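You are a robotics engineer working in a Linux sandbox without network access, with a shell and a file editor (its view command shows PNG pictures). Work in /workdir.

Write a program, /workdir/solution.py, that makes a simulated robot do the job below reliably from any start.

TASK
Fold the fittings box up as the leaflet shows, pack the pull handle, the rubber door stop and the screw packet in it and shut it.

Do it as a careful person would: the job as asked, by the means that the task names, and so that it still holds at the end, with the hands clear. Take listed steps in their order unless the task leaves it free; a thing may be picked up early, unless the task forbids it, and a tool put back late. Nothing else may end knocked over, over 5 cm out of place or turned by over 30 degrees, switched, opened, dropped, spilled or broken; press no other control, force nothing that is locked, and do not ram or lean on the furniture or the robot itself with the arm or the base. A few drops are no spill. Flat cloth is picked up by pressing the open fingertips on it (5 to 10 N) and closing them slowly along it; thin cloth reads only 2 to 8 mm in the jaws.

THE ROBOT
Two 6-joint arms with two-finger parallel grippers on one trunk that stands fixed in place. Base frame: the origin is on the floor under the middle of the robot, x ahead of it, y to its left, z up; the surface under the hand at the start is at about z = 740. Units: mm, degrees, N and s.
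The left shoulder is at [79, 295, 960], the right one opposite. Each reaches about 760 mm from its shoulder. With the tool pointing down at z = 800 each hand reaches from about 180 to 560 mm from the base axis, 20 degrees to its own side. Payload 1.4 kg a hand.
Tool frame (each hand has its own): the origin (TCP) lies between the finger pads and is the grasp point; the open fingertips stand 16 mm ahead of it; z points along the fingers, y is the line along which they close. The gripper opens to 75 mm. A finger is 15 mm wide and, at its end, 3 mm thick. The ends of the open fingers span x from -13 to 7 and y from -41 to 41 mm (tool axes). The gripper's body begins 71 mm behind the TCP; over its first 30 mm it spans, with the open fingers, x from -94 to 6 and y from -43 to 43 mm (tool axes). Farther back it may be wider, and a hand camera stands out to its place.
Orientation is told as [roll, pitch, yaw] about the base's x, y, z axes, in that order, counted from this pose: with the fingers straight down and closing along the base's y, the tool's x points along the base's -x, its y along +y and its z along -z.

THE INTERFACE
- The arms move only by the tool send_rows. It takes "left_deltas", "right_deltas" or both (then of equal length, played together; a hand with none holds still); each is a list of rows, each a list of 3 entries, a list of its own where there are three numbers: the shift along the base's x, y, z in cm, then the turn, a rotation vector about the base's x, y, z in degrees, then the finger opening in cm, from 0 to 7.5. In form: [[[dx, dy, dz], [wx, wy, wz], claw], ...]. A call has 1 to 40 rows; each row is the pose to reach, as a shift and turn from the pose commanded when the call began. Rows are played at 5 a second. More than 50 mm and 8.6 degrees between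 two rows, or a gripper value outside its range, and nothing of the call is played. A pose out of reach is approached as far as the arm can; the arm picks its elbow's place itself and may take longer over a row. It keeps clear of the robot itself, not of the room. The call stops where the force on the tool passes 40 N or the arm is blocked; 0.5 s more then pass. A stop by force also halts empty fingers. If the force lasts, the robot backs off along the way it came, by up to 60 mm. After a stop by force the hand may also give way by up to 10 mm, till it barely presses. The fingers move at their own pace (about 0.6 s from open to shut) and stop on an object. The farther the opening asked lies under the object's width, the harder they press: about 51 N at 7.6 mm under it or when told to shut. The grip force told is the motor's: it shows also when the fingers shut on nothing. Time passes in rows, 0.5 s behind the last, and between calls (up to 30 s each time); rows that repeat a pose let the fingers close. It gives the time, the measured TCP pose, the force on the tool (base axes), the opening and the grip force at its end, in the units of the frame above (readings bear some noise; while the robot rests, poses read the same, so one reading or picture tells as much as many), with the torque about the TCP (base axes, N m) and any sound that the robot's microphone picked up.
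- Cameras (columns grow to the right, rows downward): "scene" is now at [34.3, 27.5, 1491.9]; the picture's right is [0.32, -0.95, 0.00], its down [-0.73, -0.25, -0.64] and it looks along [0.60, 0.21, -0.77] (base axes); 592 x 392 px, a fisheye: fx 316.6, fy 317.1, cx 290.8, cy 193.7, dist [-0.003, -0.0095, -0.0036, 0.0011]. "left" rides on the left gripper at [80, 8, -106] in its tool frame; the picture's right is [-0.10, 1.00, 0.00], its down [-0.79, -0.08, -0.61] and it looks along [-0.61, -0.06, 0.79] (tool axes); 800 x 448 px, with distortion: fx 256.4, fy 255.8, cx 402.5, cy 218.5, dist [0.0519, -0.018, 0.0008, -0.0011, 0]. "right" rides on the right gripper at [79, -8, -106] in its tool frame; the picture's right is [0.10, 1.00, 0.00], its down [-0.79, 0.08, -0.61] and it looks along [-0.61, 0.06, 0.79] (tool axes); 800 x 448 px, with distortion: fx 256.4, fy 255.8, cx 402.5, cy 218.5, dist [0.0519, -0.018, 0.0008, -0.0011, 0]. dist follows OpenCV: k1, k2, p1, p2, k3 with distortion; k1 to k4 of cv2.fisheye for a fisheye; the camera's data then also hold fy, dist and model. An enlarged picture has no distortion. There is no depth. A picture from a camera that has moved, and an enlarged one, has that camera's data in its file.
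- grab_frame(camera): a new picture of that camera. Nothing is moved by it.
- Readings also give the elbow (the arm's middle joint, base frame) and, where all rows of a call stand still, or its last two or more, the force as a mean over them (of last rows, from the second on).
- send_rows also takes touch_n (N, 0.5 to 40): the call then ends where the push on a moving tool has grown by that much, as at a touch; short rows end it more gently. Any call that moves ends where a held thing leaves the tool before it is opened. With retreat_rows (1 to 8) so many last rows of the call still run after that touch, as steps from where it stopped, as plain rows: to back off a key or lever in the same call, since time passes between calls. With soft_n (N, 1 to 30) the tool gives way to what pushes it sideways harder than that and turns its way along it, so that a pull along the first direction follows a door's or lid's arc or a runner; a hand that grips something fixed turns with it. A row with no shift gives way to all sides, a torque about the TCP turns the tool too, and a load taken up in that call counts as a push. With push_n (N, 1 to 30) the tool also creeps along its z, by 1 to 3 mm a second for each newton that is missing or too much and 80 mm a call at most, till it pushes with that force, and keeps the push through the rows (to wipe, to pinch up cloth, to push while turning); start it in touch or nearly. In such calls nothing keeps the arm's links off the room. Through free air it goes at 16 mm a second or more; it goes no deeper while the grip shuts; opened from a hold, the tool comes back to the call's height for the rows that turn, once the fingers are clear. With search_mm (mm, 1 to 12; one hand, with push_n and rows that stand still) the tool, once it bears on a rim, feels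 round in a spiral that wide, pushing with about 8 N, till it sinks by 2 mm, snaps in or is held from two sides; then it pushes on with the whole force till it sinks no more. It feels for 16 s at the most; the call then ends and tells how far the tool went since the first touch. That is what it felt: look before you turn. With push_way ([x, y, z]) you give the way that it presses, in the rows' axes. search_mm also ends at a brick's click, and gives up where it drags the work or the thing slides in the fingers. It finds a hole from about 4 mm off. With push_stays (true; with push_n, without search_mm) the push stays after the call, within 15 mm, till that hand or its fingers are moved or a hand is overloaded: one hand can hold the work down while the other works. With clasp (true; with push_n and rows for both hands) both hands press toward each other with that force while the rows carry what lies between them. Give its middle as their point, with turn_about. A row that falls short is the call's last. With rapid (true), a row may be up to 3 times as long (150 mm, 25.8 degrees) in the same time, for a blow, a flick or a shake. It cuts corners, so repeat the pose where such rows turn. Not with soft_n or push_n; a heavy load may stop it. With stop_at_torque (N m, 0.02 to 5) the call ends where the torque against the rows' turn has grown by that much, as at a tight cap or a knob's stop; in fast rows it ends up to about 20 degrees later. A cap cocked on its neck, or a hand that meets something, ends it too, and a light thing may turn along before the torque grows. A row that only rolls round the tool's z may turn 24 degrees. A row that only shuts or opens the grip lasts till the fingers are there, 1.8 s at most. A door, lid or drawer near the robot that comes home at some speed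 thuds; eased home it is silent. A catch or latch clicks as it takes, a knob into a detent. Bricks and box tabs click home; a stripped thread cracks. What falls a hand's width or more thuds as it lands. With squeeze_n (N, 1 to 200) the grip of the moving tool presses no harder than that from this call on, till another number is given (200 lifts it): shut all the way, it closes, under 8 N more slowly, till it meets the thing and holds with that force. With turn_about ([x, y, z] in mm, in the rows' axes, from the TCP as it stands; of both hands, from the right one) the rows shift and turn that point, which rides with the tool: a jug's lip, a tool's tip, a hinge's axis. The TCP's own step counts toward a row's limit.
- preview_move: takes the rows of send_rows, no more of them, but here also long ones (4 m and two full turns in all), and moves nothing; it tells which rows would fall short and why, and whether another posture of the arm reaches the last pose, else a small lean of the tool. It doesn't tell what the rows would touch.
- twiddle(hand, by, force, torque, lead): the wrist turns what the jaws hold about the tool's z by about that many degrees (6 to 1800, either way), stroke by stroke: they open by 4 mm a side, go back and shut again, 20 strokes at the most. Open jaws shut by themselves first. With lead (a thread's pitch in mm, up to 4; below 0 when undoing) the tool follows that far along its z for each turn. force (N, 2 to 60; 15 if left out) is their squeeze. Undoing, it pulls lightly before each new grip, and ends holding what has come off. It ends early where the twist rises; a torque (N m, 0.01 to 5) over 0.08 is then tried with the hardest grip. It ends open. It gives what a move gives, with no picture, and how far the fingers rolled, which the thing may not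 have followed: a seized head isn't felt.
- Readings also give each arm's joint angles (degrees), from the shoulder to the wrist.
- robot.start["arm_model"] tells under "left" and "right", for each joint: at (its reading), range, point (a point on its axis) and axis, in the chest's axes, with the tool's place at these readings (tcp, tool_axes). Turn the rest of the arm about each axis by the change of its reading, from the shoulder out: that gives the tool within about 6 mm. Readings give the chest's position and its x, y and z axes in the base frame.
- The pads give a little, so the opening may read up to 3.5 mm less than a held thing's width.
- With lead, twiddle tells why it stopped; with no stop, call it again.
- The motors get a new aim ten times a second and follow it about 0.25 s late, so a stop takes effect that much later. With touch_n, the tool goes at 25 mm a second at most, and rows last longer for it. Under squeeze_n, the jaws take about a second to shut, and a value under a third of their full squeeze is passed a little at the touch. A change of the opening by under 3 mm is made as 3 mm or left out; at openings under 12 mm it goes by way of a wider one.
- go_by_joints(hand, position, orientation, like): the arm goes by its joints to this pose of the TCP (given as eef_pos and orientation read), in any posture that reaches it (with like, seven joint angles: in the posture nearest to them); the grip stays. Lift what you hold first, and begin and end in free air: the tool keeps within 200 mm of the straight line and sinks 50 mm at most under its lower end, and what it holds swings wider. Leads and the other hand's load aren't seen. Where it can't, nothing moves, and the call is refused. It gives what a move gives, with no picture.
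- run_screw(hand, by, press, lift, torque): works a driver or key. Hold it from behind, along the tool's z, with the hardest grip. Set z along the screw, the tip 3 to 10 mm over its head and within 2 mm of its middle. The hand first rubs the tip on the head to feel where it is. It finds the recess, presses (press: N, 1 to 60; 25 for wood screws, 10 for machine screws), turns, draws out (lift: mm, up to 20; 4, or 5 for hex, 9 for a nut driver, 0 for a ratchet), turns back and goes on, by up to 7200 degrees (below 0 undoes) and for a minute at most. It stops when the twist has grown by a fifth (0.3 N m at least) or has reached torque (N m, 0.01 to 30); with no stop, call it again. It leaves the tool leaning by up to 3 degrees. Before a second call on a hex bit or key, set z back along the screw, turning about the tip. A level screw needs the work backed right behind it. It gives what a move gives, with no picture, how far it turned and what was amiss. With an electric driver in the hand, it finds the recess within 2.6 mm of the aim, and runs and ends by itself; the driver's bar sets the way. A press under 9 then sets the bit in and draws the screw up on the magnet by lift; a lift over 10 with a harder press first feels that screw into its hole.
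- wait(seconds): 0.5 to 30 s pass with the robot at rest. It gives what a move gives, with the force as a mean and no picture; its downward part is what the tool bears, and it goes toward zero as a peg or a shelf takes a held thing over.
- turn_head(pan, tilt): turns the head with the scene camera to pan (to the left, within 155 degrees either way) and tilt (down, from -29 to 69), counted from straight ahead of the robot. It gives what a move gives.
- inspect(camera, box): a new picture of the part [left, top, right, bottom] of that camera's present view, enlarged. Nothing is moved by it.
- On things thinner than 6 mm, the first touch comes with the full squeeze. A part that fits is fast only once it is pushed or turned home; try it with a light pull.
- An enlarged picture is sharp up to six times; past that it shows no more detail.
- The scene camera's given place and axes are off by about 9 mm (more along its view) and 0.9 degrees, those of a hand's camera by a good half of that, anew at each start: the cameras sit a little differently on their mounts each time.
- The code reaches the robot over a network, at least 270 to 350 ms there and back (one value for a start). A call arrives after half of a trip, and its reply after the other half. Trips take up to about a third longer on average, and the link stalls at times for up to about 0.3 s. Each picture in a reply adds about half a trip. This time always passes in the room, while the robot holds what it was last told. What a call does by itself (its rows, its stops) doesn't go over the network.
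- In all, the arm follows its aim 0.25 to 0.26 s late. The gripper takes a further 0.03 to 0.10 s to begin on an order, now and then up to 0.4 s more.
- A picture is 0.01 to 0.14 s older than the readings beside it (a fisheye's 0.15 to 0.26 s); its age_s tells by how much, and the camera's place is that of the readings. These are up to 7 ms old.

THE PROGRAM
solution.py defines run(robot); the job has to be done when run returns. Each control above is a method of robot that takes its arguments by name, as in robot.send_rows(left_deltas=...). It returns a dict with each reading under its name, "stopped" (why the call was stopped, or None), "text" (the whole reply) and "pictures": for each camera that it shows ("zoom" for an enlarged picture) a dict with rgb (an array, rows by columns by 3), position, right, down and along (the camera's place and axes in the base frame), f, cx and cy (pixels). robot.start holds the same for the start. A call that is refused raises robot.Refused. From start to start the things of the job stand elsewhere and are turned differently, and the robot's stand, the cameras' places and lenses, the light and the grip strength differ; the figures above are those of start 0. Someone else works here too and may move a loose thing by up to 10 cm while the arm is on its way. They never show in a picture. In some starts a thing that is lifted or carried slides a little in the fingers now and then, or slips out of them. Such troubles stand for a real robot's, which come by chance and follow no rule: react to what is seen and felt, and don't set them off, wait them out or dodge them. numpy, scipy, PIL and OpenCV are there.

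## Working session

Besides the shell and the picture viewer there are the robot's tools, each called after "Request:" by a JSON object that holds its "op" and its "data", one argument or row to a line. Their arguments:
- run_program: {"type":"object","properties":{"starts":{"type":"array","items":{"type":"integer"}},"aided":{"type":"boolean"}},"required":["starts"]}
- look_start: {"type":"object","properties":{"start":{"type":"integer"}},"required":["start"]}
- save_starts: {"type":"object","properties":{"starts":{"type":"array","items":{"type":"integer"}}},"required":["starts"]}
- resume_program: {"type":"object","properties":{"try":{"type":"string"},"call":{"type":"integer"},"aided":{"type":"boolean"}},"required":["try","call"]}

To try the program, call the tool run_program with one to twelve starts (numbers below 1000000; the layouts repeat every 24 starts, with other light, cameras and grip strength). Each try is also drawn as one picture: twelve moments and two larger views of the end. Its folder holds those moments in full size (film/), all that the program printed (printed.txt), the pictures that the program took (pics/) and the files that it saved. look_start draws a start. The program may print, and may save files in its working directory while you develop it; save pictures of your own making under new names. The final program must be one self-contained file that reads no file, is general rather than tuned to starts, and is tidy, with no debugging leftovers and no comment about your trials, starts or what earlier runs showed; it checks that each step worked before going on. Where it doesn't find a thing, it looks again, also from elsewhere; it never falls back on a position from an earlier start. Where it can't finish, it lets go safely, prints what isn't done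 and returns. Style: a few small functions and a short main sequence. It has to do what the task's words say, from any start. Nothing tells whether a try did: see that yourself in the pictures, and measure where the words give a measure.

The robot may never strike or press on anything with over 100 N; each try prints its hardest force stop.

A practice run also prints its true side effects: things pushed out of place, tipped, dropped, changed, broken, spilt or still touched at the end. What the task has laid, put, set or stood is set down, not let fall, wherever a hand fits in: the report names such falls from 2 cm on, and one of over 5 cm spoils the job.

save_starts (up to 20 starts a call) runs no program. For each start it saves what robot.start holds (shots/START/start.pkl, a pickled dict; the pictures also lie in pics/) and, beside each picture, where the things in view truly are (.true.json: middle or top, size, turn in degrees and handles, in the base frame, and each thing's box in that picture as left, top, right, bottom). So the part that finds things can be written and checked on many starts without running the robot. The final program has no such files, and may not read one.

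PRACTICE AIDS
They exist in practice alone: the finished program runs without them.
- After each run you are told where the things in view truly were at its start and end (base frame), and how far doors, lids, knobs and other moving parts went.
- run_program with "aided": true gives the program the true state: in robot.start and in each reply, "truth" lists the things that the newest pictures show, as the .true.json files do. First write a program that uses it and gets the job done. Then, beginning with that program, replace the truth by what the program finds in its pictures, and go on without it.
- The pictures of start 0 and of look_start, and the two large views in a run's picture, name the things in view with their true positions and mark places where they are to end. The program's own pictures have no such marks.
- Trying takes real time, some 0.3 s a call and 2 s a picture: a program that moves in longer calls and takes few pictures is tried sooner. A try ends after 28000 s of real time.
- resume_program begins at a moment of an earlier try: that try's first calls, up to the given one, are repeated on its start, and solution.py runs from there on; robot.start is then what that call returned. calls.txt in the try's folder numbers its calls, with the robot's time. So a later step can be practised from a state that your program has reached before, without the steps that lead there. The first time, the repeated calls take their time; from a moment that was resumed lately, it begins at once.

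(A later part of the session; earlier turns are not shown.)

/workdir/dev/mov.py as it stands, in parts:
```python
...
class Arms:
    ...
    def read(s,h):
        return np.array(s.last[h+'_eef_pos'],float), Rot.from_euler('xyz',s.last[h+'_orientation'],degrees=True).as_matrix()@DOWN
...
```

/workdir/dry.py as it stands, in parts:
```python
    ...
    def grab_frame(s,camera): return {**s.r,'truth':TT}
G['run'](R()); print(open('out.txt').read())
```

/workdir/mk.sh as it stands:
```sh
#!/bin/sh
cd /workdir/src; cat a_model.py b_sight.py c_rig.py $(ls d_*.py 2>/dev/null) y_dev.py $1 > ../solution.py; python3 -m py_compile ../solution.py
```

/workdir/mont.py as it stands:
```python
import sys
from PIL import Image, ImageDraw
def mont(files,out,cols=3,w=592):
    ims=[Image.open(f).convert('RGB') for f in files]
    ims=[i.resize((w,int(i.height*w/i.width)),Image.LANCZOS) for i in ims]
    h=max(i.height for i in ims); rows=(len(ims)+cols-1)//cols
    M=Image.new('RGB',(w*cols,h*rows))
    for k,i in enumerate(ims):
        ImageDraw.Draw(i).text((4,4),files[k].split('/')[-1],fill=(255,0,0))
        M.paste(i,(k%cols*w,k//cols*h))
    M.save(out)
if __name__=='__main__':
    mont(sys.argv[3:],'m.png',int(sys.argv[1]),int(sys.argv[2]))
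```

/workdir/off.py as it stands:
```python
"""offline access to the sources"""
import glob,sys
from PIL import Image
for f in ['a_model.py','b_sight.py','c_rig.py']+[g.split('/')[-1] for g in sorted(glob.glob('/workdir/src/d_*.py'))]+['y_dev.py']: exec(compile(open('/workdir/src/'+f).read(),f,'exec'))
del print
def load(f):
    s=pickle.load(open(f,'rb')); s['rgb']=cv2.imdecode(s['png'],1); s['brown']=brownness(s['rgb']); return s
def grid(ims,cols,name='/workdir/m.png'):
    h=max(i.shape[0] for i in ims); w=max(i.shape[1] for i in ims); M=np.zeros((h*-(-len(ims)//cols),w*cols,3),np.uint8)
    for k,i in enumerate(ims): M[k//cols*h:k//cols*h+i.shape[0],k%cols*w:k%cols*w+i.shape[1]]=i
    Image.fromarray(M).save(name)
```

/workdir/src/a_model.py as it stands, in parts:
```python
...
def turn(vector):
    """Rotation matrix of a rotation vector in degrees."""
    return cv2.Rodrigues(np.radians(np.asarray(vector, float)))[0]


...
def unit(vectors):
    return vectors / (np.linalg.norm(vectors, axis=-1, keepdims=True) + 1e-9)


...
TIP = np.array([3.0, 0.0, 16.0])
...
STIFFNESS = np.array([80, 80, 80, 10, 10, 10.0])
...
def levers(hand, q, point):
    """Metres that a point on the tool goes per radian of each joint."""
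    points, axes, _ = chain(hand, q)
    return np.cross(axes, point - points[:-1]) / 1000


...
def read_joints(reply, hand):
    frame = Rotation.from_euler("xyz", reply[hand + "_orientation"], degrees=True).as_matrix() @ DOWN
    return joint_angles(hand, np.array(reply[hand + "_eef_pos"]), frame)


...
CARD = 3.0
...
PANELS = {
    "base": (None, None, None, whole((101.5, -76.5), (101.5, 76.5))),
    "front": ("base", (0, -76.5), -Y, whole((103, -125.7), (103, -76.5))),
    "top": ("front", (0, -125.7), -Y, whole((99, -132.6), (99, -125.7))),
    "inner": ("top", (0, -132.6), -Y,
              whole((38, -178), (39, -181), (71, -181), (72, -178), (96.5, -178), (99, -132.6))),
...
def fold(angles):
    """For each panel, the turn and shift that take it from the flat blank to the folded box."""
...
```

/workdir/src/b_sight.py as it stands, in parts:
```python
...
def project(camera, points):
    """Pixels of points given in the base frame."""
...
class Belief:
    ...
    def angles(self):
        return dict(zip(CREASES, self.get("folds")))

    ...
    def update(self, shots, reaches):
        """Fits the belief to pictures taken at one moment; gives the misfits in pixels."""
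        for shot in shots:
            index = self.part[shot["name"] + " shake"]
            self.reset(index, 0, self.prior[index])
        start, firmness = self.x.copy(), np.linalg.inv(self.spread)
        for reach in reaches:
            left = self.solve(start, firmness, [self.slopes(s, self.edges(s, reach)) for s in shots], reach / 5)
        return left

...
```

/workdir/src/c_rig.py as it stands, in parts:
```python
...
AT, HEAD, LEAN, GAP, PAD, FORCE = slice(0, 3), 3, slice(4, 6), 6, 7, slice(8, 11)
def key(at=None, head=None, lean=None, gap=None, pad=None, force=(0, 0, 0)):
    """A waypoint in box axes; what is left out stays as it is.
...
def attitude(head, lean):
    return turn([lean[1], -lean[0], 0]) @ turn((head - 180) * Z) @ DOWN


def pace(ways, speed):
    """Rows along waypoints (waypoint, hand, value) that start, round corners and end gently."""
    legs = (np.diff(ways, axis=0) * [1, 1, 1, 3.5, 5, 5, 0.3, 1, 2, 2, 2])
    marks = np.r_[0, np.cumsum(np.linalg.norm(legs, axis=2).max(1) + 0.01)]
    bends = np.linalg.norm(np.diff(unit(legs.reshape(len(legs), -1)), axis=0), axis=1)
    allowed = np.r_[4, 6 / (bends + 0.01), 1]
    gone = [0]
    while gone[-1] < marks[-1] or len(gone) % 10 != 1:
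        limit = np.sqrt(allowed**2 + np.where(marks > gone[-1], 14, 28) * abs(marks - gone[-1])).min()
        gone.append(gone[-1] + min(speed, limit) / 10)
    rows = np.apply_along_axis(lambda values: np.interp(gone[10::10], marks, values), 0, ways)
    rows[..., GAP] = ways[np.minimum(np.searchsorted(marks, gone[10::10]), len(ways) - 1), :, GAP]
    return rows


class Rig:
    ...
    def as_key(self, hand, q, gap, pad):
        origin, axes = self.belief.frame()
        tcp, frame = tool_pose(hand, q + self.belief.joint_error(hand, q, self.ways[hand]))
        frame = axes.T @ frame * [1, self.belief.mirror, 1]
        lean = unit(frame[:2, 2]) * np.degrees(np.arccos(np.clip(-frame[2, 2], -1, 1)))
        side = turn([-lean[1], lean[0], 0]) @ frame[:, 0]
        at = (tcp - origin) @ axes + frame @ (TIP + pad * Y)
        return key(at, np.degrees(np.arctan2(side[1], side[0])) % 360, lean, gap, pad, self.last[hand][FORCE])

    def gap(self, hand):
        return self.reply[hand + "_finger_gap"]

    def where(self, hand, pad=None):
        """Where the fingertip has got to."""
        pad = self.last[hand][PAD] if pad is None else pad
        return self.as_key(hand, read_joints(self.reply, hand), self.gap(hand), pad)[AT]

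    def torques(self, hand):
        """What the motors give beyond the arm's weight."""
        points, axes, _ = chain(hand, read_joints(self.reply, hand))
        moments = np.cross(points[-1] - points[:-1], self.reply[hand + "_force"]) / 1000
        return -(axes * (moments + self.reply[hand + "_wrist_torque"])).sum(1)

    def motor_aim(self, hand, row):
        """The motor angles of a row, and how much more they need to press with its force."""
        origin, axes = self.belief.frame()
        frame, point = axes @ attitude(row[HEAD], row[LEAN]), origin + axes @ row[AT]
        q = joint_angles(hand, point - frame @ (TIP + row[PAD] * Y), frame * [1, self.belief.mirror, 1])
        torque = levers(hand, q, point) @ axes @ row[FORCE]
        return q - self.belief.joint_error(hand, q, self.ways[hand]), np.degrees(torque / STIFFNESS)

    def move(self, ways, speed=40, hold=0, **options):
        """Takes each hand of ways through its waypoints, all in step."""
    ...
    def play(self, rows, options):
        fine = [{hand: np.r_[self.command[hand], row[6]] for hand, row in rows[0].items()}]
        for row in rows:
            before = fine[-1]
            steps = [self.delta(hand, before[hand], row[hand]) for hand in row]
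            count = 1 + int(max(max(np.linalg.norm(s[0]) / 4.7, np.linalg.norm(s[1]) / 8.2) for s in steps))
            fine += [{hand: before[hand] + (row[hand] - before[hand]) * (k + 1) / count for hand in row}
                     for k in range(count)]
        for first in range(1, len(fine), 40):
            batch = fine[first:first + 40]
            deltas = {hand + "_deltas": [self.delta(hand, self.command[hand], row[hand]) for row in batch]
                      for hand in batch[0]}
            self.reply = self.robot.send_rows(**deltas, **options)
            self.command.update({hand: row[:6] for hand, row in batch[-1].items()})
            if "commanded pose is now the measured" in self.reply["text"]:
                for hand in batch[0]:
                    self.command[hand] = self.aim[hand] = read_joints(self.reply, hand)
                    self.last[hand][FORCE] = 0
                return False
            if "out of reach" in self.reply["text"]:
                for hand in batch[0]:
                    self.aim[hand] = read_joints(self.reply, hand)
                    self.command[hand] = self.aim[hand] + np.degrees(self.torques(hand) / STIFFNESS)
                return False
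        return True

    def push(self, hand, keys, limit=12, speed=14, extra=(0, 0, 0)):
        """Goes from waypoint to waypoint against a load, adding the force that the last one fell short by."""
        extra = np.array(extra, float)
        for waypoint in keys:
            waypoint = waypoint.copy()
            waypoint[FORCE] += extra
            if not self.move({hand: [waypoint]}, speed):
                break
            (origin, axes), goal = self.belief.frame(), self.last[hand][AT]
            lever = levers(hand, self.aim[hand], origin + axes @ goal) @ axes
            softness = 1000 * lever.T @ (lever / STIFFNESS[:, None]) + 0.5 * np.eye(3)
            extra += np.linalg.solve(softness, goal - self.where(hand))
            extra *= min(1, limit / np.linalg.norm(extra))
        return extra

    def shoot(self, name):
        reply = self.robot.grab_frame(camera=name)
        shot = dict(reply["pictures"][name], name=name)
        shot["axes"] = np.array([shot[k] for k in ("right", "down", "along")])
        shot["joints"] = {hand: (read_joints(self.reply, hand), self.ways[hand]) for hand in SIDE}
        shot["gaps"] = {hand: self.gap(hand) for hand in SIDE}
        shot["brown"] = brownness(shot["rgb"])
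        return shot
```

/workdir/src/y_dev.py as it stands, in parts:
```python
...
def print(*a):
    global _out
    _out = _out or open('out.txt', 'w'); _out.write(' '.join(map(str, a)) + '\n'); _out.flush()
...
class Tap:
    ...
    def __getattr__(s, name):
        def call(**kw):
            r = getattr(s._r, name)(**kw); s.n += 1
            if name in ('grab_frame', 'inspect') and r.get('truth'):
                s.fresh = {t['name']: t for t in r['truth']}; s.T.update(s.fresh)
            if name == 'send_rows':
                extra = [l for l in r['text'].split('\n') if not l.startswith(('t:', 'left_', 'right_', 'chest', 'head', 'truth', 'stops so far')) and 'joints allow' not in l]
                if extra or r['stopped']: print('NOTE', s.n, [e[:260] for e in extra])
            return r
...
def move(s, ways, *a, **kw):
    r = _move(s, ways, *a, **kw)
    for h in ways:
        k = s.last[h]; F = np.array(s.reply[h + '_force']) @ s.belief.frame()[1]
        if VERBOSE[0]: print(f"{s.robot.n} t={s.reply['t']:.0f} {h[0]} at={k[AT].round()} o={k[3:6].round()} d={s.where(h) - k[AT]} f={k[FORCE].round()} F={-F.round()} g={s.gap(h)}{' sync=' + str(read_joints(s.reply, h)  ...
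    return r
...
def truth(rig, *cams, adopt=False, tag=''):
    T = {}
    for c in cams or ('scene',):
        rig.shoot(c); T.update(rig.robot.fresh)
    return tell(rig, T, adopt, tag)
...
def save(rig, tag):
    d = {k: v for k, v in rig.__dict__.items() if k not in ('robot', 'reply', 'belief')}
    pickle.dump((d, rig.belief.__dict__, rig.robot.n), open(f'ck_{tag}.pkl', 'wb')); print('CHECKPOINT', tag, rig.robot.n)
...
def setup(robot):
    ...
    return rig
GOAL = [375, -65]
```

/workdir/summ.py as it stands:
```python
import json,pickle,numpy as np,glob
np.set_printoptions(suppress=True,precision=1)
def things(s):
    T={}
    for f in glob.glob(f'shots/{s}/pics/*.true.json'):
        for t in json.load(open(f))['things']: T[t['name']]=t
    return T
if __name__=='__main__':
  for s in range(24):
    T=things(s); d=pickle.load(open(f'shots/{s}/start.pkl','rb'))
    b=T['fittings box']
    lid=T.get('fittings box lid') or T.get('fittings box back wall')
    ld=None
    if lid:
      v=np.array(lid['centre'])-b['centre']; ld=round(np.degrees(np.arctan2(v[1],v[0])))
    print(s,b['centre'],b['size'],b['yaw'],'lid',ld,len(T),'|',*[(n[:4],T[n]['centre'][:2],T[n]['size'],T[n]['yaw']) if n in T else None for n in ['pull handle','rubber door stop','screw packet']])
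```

View /workdir/start0/pics/000_scene.png

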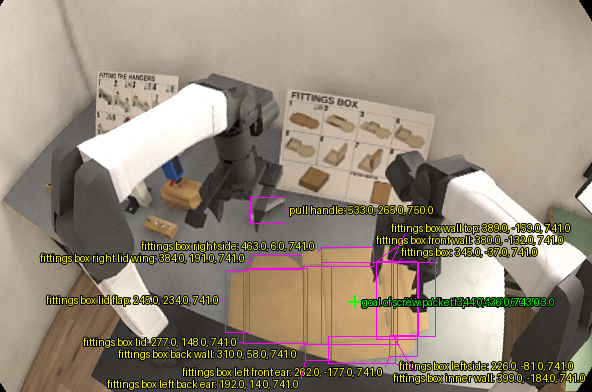

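```bash
cd /workdir; find runs -name '*zoom*.png' | head -20; ls pics | head; cat runs/017_start12/printed.txt | head -40; python3 - <<'E'
import json
d=json.load(open('/workdir/shots/12/pics/000_scene.true.json')) if True else None
for t in d['things']: print(json.dumps(t)[:420])
E
```

```text
runs/013_start12/pics/036_zoom.png
runs/013_start12/pics/027_zoom.png
runs/012_start36/pics/031_zoom.png
runs/006_start12/pics/060_zoom.png
runs/004_start1/pics/021_zoom.png
runs/004_start1/pics/004_zoom.png
runs/004_start1/pics/008_zoom.png
runs/004_start1/pics/005_zoom.png
runs/004_start1/pics/016_zoom.png
runs/004_start1/pics/024_zoom.png
runs/004_start1/pics/010_zoom.png
runs/004_start1/pics/013_zoom.png
runs/004_start1/pics/019_zoom.png
runs/013_start60/pics/030_zoom.png
runs/013_start60/pics/039_zoom.png
runs/012_start12/pics/030_zoom.png
runs/003_start1/pics/004_zoom.png
runs/003_start1/pics/008_zoom.png
runs/003_start1/pics/005_zoom.png
runs/003_start1/pics/007_zoom.png
{"name": "fittings box", "centre": [447.0, -42.0, 741.0], "size": [203.0, 153.0, 3.0], "yaw": 2.0, "tilt": 0, "foot_top_z": [740.0, 743.0], "box": [345, 146, 408, 231]}
{"name": "pull handle", "centre": [635.0, 328.0, 750.0], "size": [112.0, 16.0, 21.0], "yaw": 116.0, "tilt": 0, "foot_top_z": [740.0, 761.0], "box": [273, 86, 296, 94]}
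{"name": "fittings box inside", "top": [447.0, -41.0, 743.0], "size": [176.0, 116.0], "yaw": 2.0}
{"name": "rubber door stop", "centre": [421.0, 350.0, 750.0], "size": [38.0, 38.0, 21.0], "yaw": -3.0, "tilt": 0, "foot_top_z": [740.0, 761.0], "box": [243, 131, 257, 145]}
{"name": "screw packet", "centre": [433.0, -299.0, 750.0], "size": [60.0, 40.0, 20.0], "yaw": 149.0, "tilt": 0, "foot_top_z": [740.0, 760.0], "box": [453, 214, 478, 240]}
{"name": "fittings box left lid wing", "centre": [324.0, 153.0, 741.0], "handles": [[309.0, 164.0, 741.0]], "moves": "turns", "axis": [-0.04, 1.0, 0.0], "pivot": [343.0, 151.0, 741.0], "now": 0.0, "shut_open": [90.0, 0.0], "box": [278, 180, 326, 205]}
{"name": "fittings box left side", "centre": [321.0, -47.0, 741.0], "moves": "turns", "axis": [-0.04, 1.0, 0.0], "pivot": [346.0, -46.0, 741.0], "now": 0.0, "shut_open": [90.0, 0.0], "box": [339, 207, 399, 248]}
{"name": "fittings box left back ear", "centre": [317.0, 54.0, 741.0], "handles": [[327.0, 75.0, 741.0]], "moves": "turns", "axis": [1.0, 0.04, 0.0], "pivot": [318.0, 26.0, 741.0], "now": 0.0, "shut_open": [90.0, 0.0], "box": [320, 201, 345, 225]}
{"name": "fittings box left front ear", "centre": [325.0, -149.0, 741.0], "handles": [[336.0, -172.0, 741.0]], "moves": "turns", "axis": [-1.0, -0.04, 0.0], "pivot": [323.0, -120.0, 741.0], "now": -0.0, "shut_open": [90.0, 0.0], "box": [393, 230, 414, 252]}
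{"name": "fittings box lid", "centre": [440.0, 155.0, 741.0], "moves": "turns", "axis": [1.0, 0.04, 0.0], "pivot": [442.0, 83.0, 741.0], "now": 0.0, "shut_open": [90.0, 0.0], "box": [277, 129, 352, 199]}
{"name": "fittings box lid flap", "centre": [436.0, 246.0, 741.0], "handles": [[436.0, 259.0, 741.0]], "moves": "turns", "axis": [1.0, 0.04, 0.0], "pivot": [437.0, 226.0, 741.0], "now": 0.0, "shut_open": [90.0, 0.0], "box": [267, 129, 304, 177]}
{"name": "fittings box back wall", "centre": [443.0, 59.0, 741.0], "moves": "turns", "axis": [1.0, 0.04, 0.0], "pivot": [444.0, 34.0, 741.0], "now": -0.0, "shut_open": [90.0, 0.0], "box": [327, 141, 368, 208]}
{"name": "fittings box front wall", "centre": [451.0, -144.0, 741.0], "moves": "turns", "axis": [-1.0, -0.04, 0.0], "pivot": [450.0, -119.0, 741.0], "now": -0.0, "shut_open": [90.0, 0.0], "box": [400, 200, 424, 237]}
{"name": "fittings box wall top", "centre": [452.0, -171.0, 741.0], "moves": "turns", "axis": [-1.0, -0.04, 0.0], "pivot": [452.0, -168.0, 741.0], "now": -0.0, "shut_open": [90.0, 0.0]}
{"name": "fittings box inner wall", "centre": [453.0, -199.0, 741.0], "handles": [[454.0, -215.0, 741.0]], "moves": "turns", "axis": [-1.0, -0.04, 0.0], "pivot": [452.0, -175.0, 741.0], "now": -0.0, "shut_open": [90.0, 0.0], "box": [427, 222, 440, 242]}
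{"name": "fittings box right lid wing", "centre": [555.0, 162.0, 741.0], "handles": [[569.0, 174.0, 741.0]], "moves": "turns", "axis": [0.04, -1.0, 0.0], "pivot": [537.0, 159.0, 741.0], "now": 0.0, "shut_open": [90.0, 0.0], "box": [323, 122, 350, 141]}
```

View /workdir/runs/017_start12/film.png

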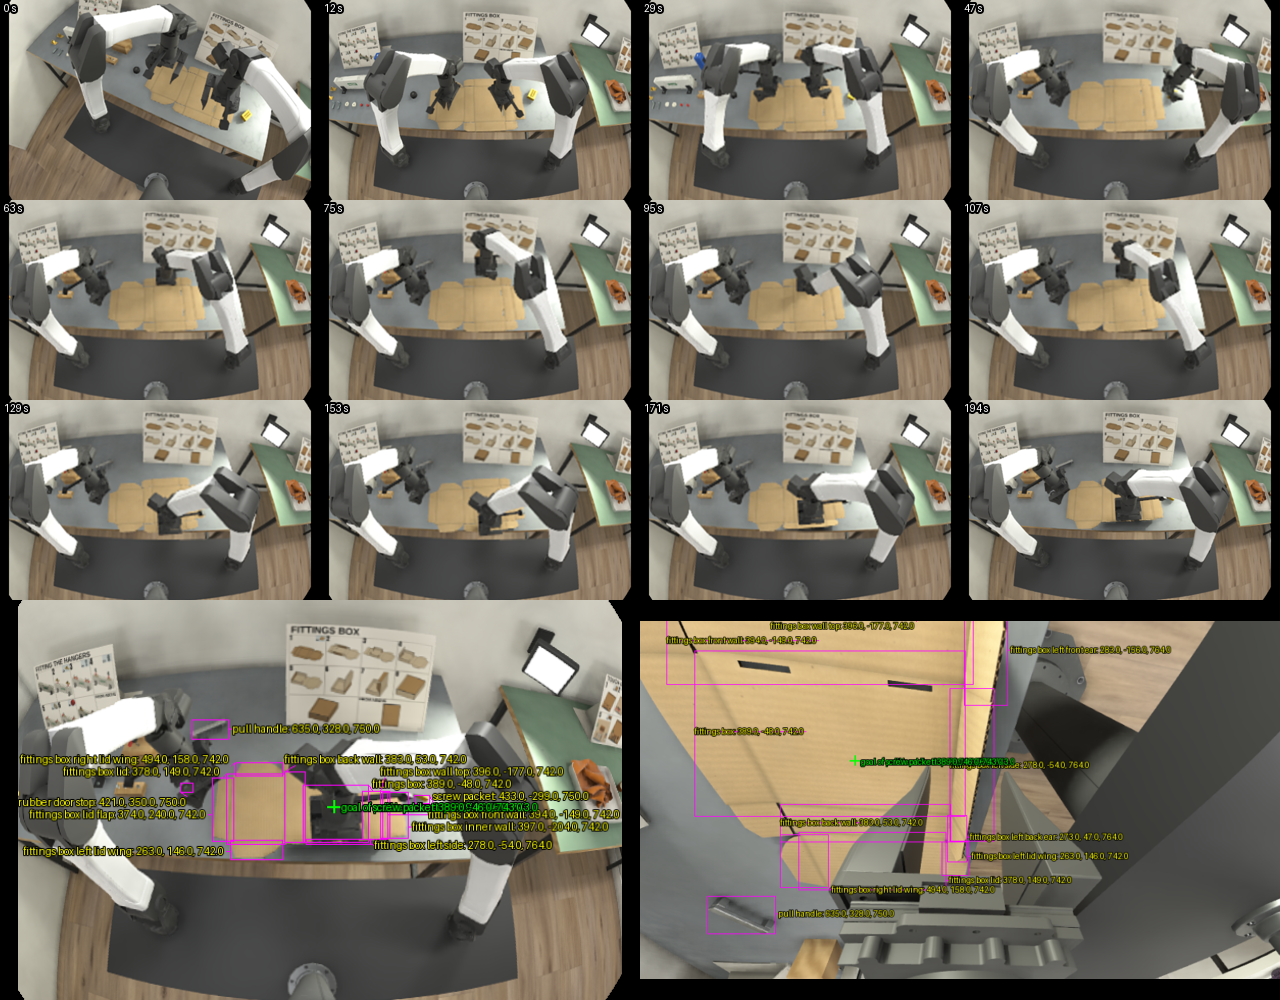

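```bash
cd /workdir; python3 mont.py 2 800 runs/004_start1/pics/004_zoom.png runs/004_start1/pics/005_zoom.png runs/004_start1/pics/008_zoom.png runs/004_start1/pics/010_zoom.png
```

```text
(no output)
```

View /workdir/m.png

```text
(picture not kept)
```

```bash
cd /workdir; cat > lay.py <<'E'
from off import *
from summ import things
ims=[]
xs=np.arange(900,50,-3.4); ys=np.arange(700,-700,-3.5)
G=np.stack([*np.meshgrid(xs,ys,indexing='ij'),np.full((len(xs),len(ys)),740.)],-1)
for s in range(24):
    d=pickle.load(open(f'shots/{s}/start.pkl','rb')); c=d['pictures']['scene']
    p=project(c,G.reshape(-1,3)).reshape(*G.shape[:2],2).astype(np.float32)
    im=cv2.remap(c['rgb'],p,None,cv2.INTER_LINEAR); T=things(s)
    px=lambda x,y:(int((700-y)/3.5),int((900-x)/3.4))
    for n,col in (('pull handle',(0,0,255)),('rubber door stop',(255,0,0)),('screw packet',(0,200,0))):
        if n in T: cv2.circle(im,px(*T[n]['centre'][:2]),9,col,2)
    m=1 if abs(T['fittings box']['yaw'])<90 else -1
    cv2.rectangle(im,px(230,-271*m),px(530,220*m),(255,0,255),1)
    cv2.putText(im,str(s),(4,20),0,.7,(255,255,0),2); ims.append(im)
grid(ims,4)
E
python3 lay.py
```

```text
(no output)
```

View /workdir/m.png

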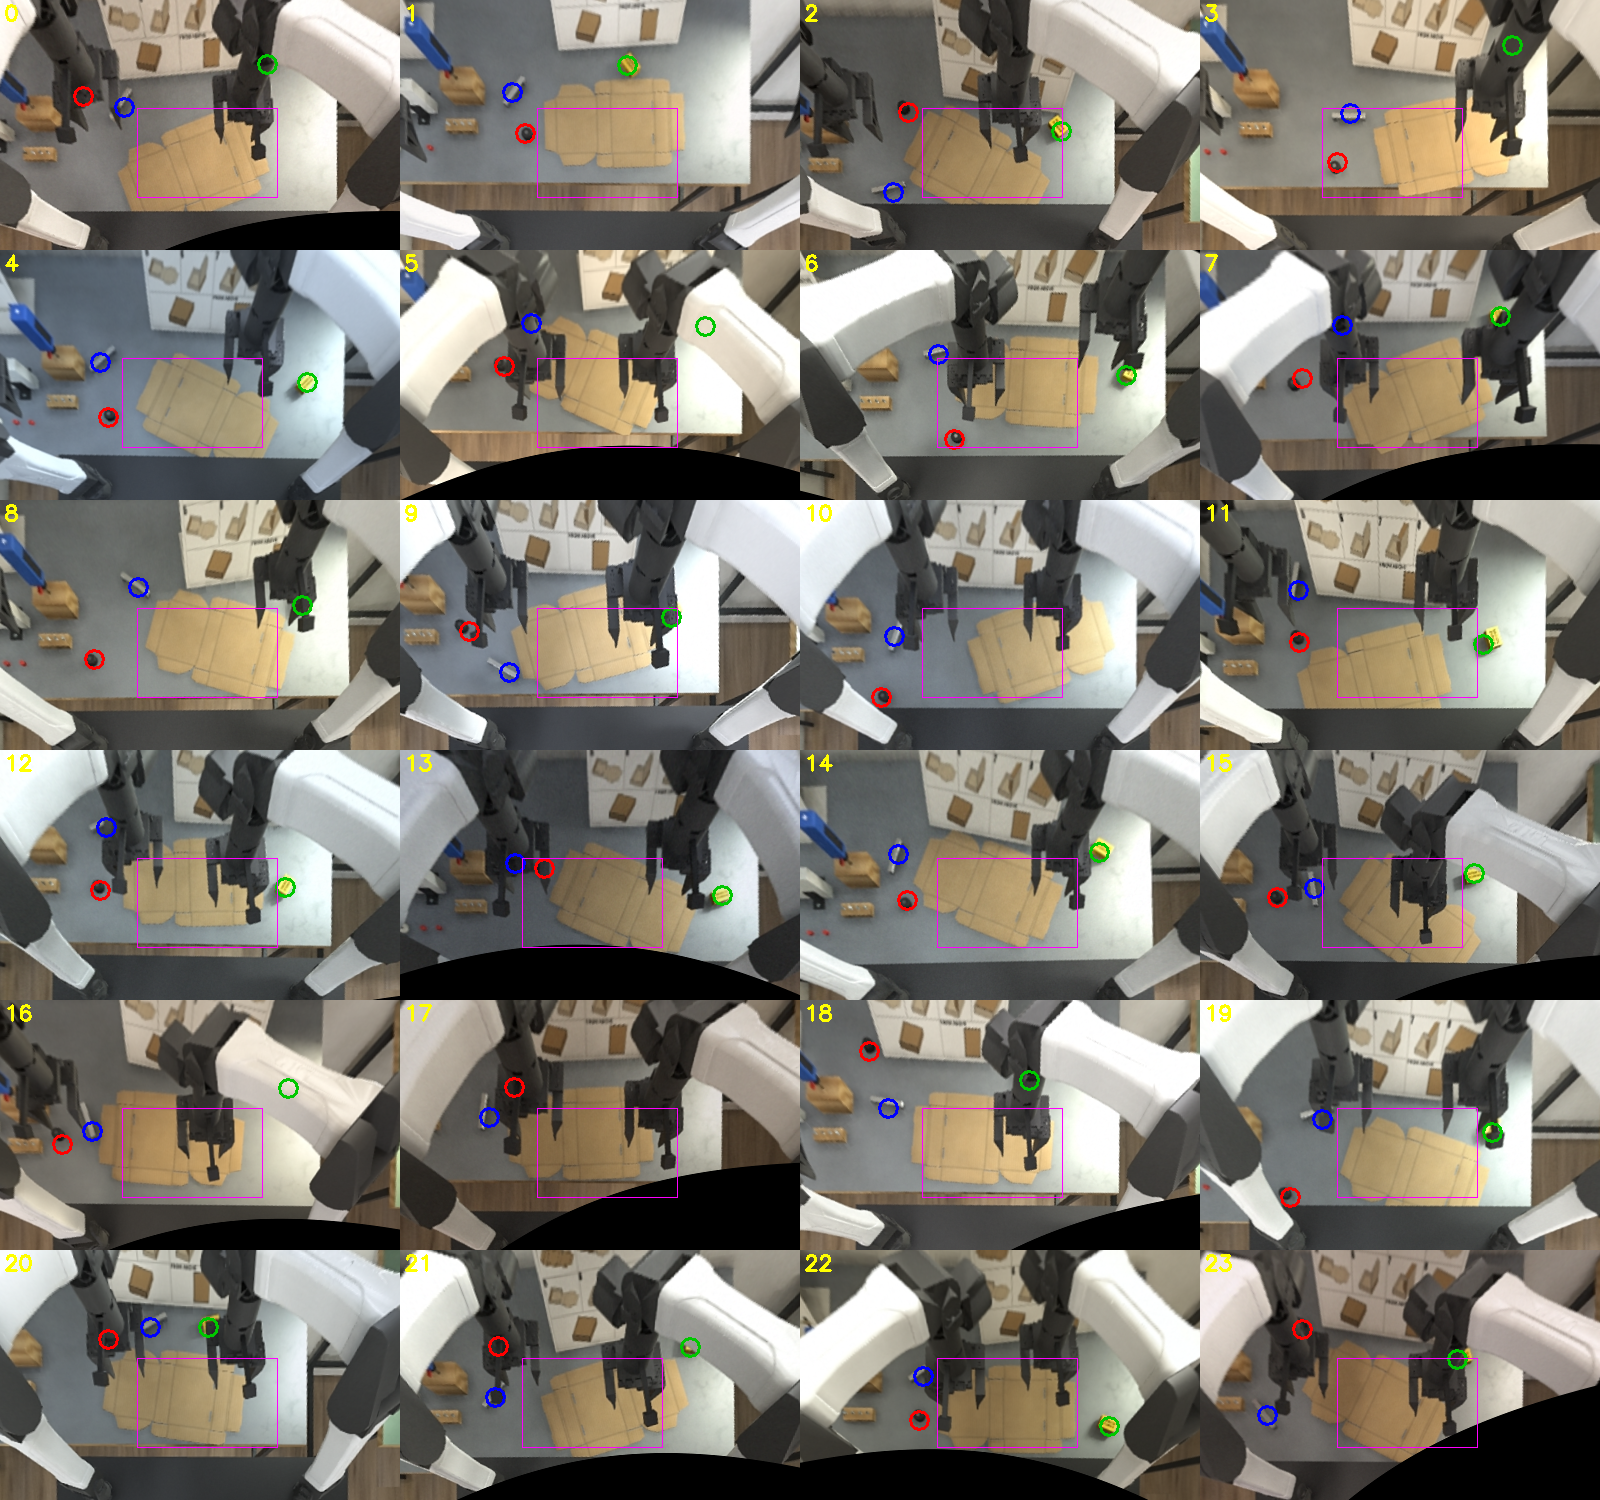

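```bash
cd /workdir; python3 - <<'E'
s=open('src/c_rig.py').read()
s=s.replace('''def pace(''','''def head_and_lean(frame):
    lean = unit(frame[:2, 2]) * np.degrees(np.arccos(np.clip(-frame[2, 2], -1, 1)))
    side = turn([-lean[1], lean[0], 0]) @ frame[:, 0]
    return np.degrees(np.arctan2(side[1], side[0])) % 360, lean


def pace(''')
a=s.index("        lean = unit(frame[:2, 2]) * np.degrees(np.arccos(np.clip(-frame[2, 2], -1, 1)))\n        side")
b=s.index("    def gap(self")
s=s[:a]+'''        at = (tcp - origin) @ axes + frame @ (TIP + pad * Y)
        return key(at, *head_and_lean(frame), gap, pad, self.last[hand][FORCE])

'''+s[b:]
a=s.index("    def torques(self"); b=s.index("    def motor_aim")
s=s[:a]+s[b:]
a=s.index('            if "out of reach" in self.reply["text"]:'); b=s.index("    def shoot")
s=s[:a]+'''            if "out of reach" in self.reply["text"]:
                for hand in batch[0]:
                    self.settle(hand)
                return False
        return True

    def settle(self, hand):
        """Makes the pose that a hand has got to its commanded one."""
        self.command[hand] = self.aim[hand] = read_joints(self.reply, hand)
        self.last[hand][FORCE] = 0
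        self.reply = self.robot.go_by_joints(hand=hand, position=list(self.reply[hand + "_eef_pos"]),
                                             orientation=list(self.reply[hand + "_orientation"]))

    def push(self, hand, path, force=0.0, limit=18):
        """Follows pairs of waypoint and pushing direction, each time adding the force that it fell short by."""
        for waypoint, way in path:
            waypoint = waypoint.copy()
            waypoint[FORCE] += force * way
            if not self.move({hand: [waypoint]}, 16):
                break
            (origin, axes), goal = self.belief.frame(), self.last[hand][AT]
            softness = 1000 * (levers(hand, self.aim[hand], origin + axes @ goal) @ axes @ way)**2 @ (1 / STIFFNESS)
            force = np.clip(force + 1.2 * (goal - self.where(hand)) @ way / softness, 0, limit)
        return force

'''+s[b:]
open('src/c_rig.py','w').write(s)
s=open('src/y_dev.py').read()
s=s.replace("GOAL = [375, -65]","GOAL = [378, -90]")
s=s.replace("""{' sync=' + str(read_joints(s.reply, h) + np.degrees(s.torques(h) / STIFFNESS) - s.command[h]) if VERBOSE[0] > 1 else ''}""","")
s=s.replace("d={s.where(h) - k[AT]}","d={(s.where(h) - k[AT]).round()+0}").replace("k[FORCE].round()","k[FORCE].round()+0").replace("-F.round()","0-F.round()").replace("k[3:6].round()","k[3:6].round()+0").replace(" t={s.reply['t']:.0f}","").replace("g={s.gap(h)}","g={s.gap(h):.0f}")
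s=s.replace(""".replace('  ', ' ').replace('  ', ' '))""",""".replace('  ', ' ').replace('  ', ' ').replace('[ ', '').replace('[', '').replace(']', ''))""")
s=s.replace("            if name == 'send_rows':","            if name in ('send_rows', 'go_by_joints'):")
open('src/y_dev.py','w').write(s)
E
cat > src/d_fold.py <<'E'


# ---------------------------------------------------------------- folding

def on_panel(name, flat, angles):
    """Where a point of the flat blank lies at these folds, and its panel's axes."""
    frame, shift = fold(angles)[name]
    return frame @ flat + shift, frame


def hold(rig, hand, at, lean, press=22):
    """Pins the card to the table with shut fingers."""
    at = np.array([*at, CARD])
    rig.move({hand: [key(at + 80 * Z, 180, (0, lean), 0, 0), key(at + 10 * Z)]})
    rig.move({hand: [key(at), key(force=-press * Z)]}, 12)


def withdraw(rig, hand, *further):
    """Eases off and lifts a hand clear of the box."""
    at = rig.where(hand)
    rig.move({hand: [key(at + 3 * Z), key([*at[:2], max(90, at[2] + 30)]), *further]})


def outer_pad(head, way, gap):
    return np.sign(attitude(head, (0, 0))[:, 1] @ way) * gap / 2


def start_fold(rig, hand, crease, way, head, lean, roll=42):
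    """Pins the card at a crease with one finger, catches the panel's edge with the other and rolls it up."""
    def rolled(angle):
        return head_and_lean(turn(np.cross(way, Z) * angle) @ attitude(head, lean))

    at = np.array([*crease, CARD]) - 5 * way
    rig.move({hand: [key(at + 80 * Z, *rolled(-3), 62, -outer_pad(head, way, 62)), key(at + 8 * Z)]})
    rig.move({hand: [key(at), key(force=-15 * Z)]}, 10)
    rig.move({hand: [key(gap=0, force=-15 * Z)]}, hold=4, squeeze_n=20)
    pad = -outer_pad(head, way, rig.gap(hand))
    at = rig.where(hand, pad)
    rig.move({hand: [key(at, *rolled(a), pad=pad, force=-15 * Z) for a in np.linspace(0, roll, 5)]}, 14, hold=1)
    truth(rig, hand)
    at = rig.where(hand)
    rig.move({hand: [key(at + 3 * Z), key(gap=62, pad=-outer_pad(head, way, 62))]})
    rig.move({hand: [key(at + 30 * Z, *rolled(15)), key(at + 40 * Z, *rolled(0))]})


def bend(rig, hand, name, edge, first, last, overlap=11):
    """Takes a panel's raised edge with the inside of the outer finger and pushes it round its crease."""
    way, path = PANELS[name][2], []
    for angle in np.r_[np.linspace(first, last, int((last - first) / 13)), last]:
        at, frame = on_panel(name, [*edge, 0], {name: angle})
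        path.append((key(at - overlap * (Z if angle < 90 else frame @ way)), frame[:, 2]))
    at, pad = path[0][0][AT] + 8 * way, outer_pad(rig.last[hand][HEAD], way, 62)
    rig.move({hand: [key(at + 35 * Z, gap=62, pad=pad), key(at)]})
    force = rig.push(hand, path)
    truth(rig, hand, tag=force)
    at = rig.where(hand)
    rig.move({hand: [key(at + 25 * Z + 12 * way), key(at + 70 * Z + 12 * way)]}, 20)


def fold_ear(rig, hand, name, head, lean):
    """Swings a standing ear in with the shut fingers."""
    _, (u, v), way, _ = PANELS[name]
    path = []
    for angle in (-25, 0, 20, 40, 60, 80, 100, 115, 130, 145, 145):
        at, frame = on_panel(name, np.array([np.sign(u) * 130, v, -5]) + 38 * way, {**rig.belief.angles(), name: angle})
        path.append((key(at), frame[:, 2]))
    at = path[0][0][AT]
    rig.move({hand: [key(at + 60 * Z, head, lean, 0, 0), key(at)]})
    force = rig.push(hand, path[1:], limit=7)
    truth(rig, hand, tag=force)
    rig.move({hand: [path[5][0], path[2][0], key(path[2][0][AT] + 60 * Z)]}, 25)
E
cat > src/e9.py <<'E'
def run(robot):
    VERBOSE[0] = 0
    rig = setup(robot); F, L = rig.F, rig.L; VERBOSE[0] = 1
    hold(rig, L, (-15, 55), -38)
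    for n, s in (('far side', 1), ('near side', -1)):
        start_fold(rig, F, (s * 101.5, -50), s * X, 270, (0, 20)); truth(rig, F, adopt=True)
        bend(rig, F, n, (s * 150.5, -50), 16, 146); truth(rig, F, adopt=True)
    save(rig, 'sides')
    for n in ('near', 'far'):
        fold_ear(rig, F, n + ' front ear', 110, (5, 10)); truth(rig, F, adopt=True)
    withdraw(rig, F, key((0, -120, 110), 180, (0, 30)))
    withdraw(rig, L, key((0, 140, 110), 180, (0, -20)))
    hold(rig, F, (-15, -10), 28)
    for n in ('near', 'far'):
        fold_ear(rig, L, n + ' back ear', 240, (12, -15)); truth(rig, L, adopt=True)
    withdraw(rig, L, key((0, 140, 110), 180, (0, -20)))
    withdraw(rig, F, key((0, -180, 110), 180, (0, 0))); truth(rig, 'scene', adopt=True)
    save(rig, 'ears')
E
./mk.sh e9.py; python3 - <<'E'
s=open('/workdir/dry.py').read()
s=s.replace("print(open('out.txt').read())","print(''.join(l for l in open('out.txt') if len(sys.argv)>1 or l.startswith(('CLIP','CLOSE','CHECK'))))")
open('/workdir/dry.py','w').write(s)
E
python3 dry.py
```

```text
CHECKPOINT cal 21
CHECKPOINT sides 69
CLIP 111 left [ -56.2   25.6  129.6    5.    -1.2 -116.5]
CHECKPOINT ears 132
```

```bash
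cd /workdir; sed -i "s/fold_ear(rig, L, n + ' back ear', 240, (12, -15))/fold_ear(rig, L, n + ' back ear', 235, (12, -15))/" src/e9.py; ./mk.sh e9.py
```

```text
(no output)
```

Request:
{"op": "run_program", "data": {
  "starts": [18],
  "aided": true
}}

```text
start 18: the program ran to its end; ended at 254 s after 139 calls; force stops 0; side effects: none; picture: runs/018_start18/film.png
truly, at the start (base frame, mm): fittings box middle [418.0, 125.0, 741.0], turned 176.0 degrees; pull handle middle [531.0, 391.0, 750.0], turned -100.0 degrees; fittings box inside top [417.0, 123.0, 743.0], turned 176.0 degrees; rubber door stop middle [724.0, 457.0, 750.0], turned -167.0 degrees; screw packet middle [626.0, -102.0, 750.0], turned 10.0 degrees; fittings box right lid wing middle [288.0, -67.0, 741.0], turned to 0.0 degrees (shut 90.0, open 0.0); fittings box right back ear middle [285.0, 33.0, 741.0], turned to 0.0 degrees (shut 90.0, open 0.0); fittings box lid middle [404.0, -72.0, 741.0], turned to 0.0 degrees (shut 90.0, open 0.0); fittings box back wall middle [410.0, 24.0, 741.0], turned to -0.0 degrees (shut 90.0, open 0.0); fittings box right side middle [292.0, 133.0, 741.0], turned to 0.0 degrees (shut 90.0, open 0.0); fittings box lid flap middle [397.0, -163.0, 741.0], turned to 0.0 degrees (shut 90.0, open 0.0); hanger screw middle [420.0, 553.0, 762.0], turned 0.0 degrees; hanger screw middle [420.0, 578.0, 762.0], turned 0.0 degrees; hanger screw middle [420.0, 603.0, 762.0], turned 0.0 degrees; screw block middle [420.0, 590.0, 750.0], turned -90.0 degrees; hanger screw middle [420.0, 628.0, 762.0], turned 0.0 degrees
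truly, at the end (base frame, mm): fittings box middle [384.0, 96.0, 742.0], turned 178.0 degrees; pull handle middle [531.0, 391.0, 750.0], turned -100.0 degrees; fittings box inside top [384.0, 95.0, 743.0], turned 178.0 degrees; rubber door stop middle [724.0, 457.0, 750.0], turned -167.0 degrees; screw packet middle [626.0, -102.0, 750.0], turned 10.0 degrees; fittings box inner wall middle [388.0, 253.0, 742.0], turned to -0.0 degrees (shut 90.0, open 0.0); fittings box back wall middle [381.0, -5.0, 742.0], turned to -0.0 degrees (shut 90.0, open 0.0); fittings box lid middle [378.0, -101.0, 741.0], turned to -0.0 degrees (shut 90.0, open 0.0); fittings box wall top middle [387.0, 225.0, 742.0], turned to -0.0 degrees (shut 90.0, open 0.0); fittings box right back ear middle [295.0, 19.0, 774.0], turned to 76.3 degrees (shut 90.0, open 0.0); fittings box front wall middle [386.0, 198.0, 742.0], turned to 0.0 degrees (shut 90.0, open 0.0); fittings box right front ear middle [301.0, 180.0, 775.0], turned to 73.0 degrees (shut 90.0, open 0.0); fittings box right lid wing middle [263.0, -101.0, 742.0], turned to 0.0 degrees (shut 90.0, open 0.0); fittings box left lid wing middle [494.0, -107.0, 742.0], turned to 0.0 degrees (shut 90.0, open 0.0); fittings box left back ear middle [507.0, -8.0, 742.0], turned to 0.0 degrees (shut 90.0, open 0.0); fittings box lid flap middle [376.0, -192.0, 742.0], turned to 0.0 degrees (shut 90.0, open 0.0)
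truly, parts that move: fittings box right lid wing turns from 90 (shut) to 0 (open) degrees: 0 at the start, 0 to 0 on the way, 0 at the end; fittings box right back ear turns from 90 (shut) to 0 (open) degrees: 0 at the start, -13.2 to 139.1 on the way, 76.3 at the end; fittings box lid turns from 90 (shut) to 0 (open) degrees: 0 at the start, 0 to 0 on the way, -0 at the end; fittings box back wall turns from 90 (shut) to 0 (open) degrees: -0 at the start, -0 to -0 on the way, -0 at the end; fittings box right side turns from 90 (shut) to 0 (open) degrees: 0 at the start, 0 to 141.2 on the way, 67.4 at the end; fittings box lid flap turns from 90 (shut) to 0 (open) degrees: 0 at the start, 0 to 0 on the way, 0 at the end; fittings box front wall turns from 90 (shut) to 0 (open) degrees: -0 at the start, -0 to -0 on the way, 0 at the end; fittings box right front ear turns from 90 (shut) to 0 (open) degrees: -0 at the start, -13.3 to 137.1 on the way, 73 at the end
```

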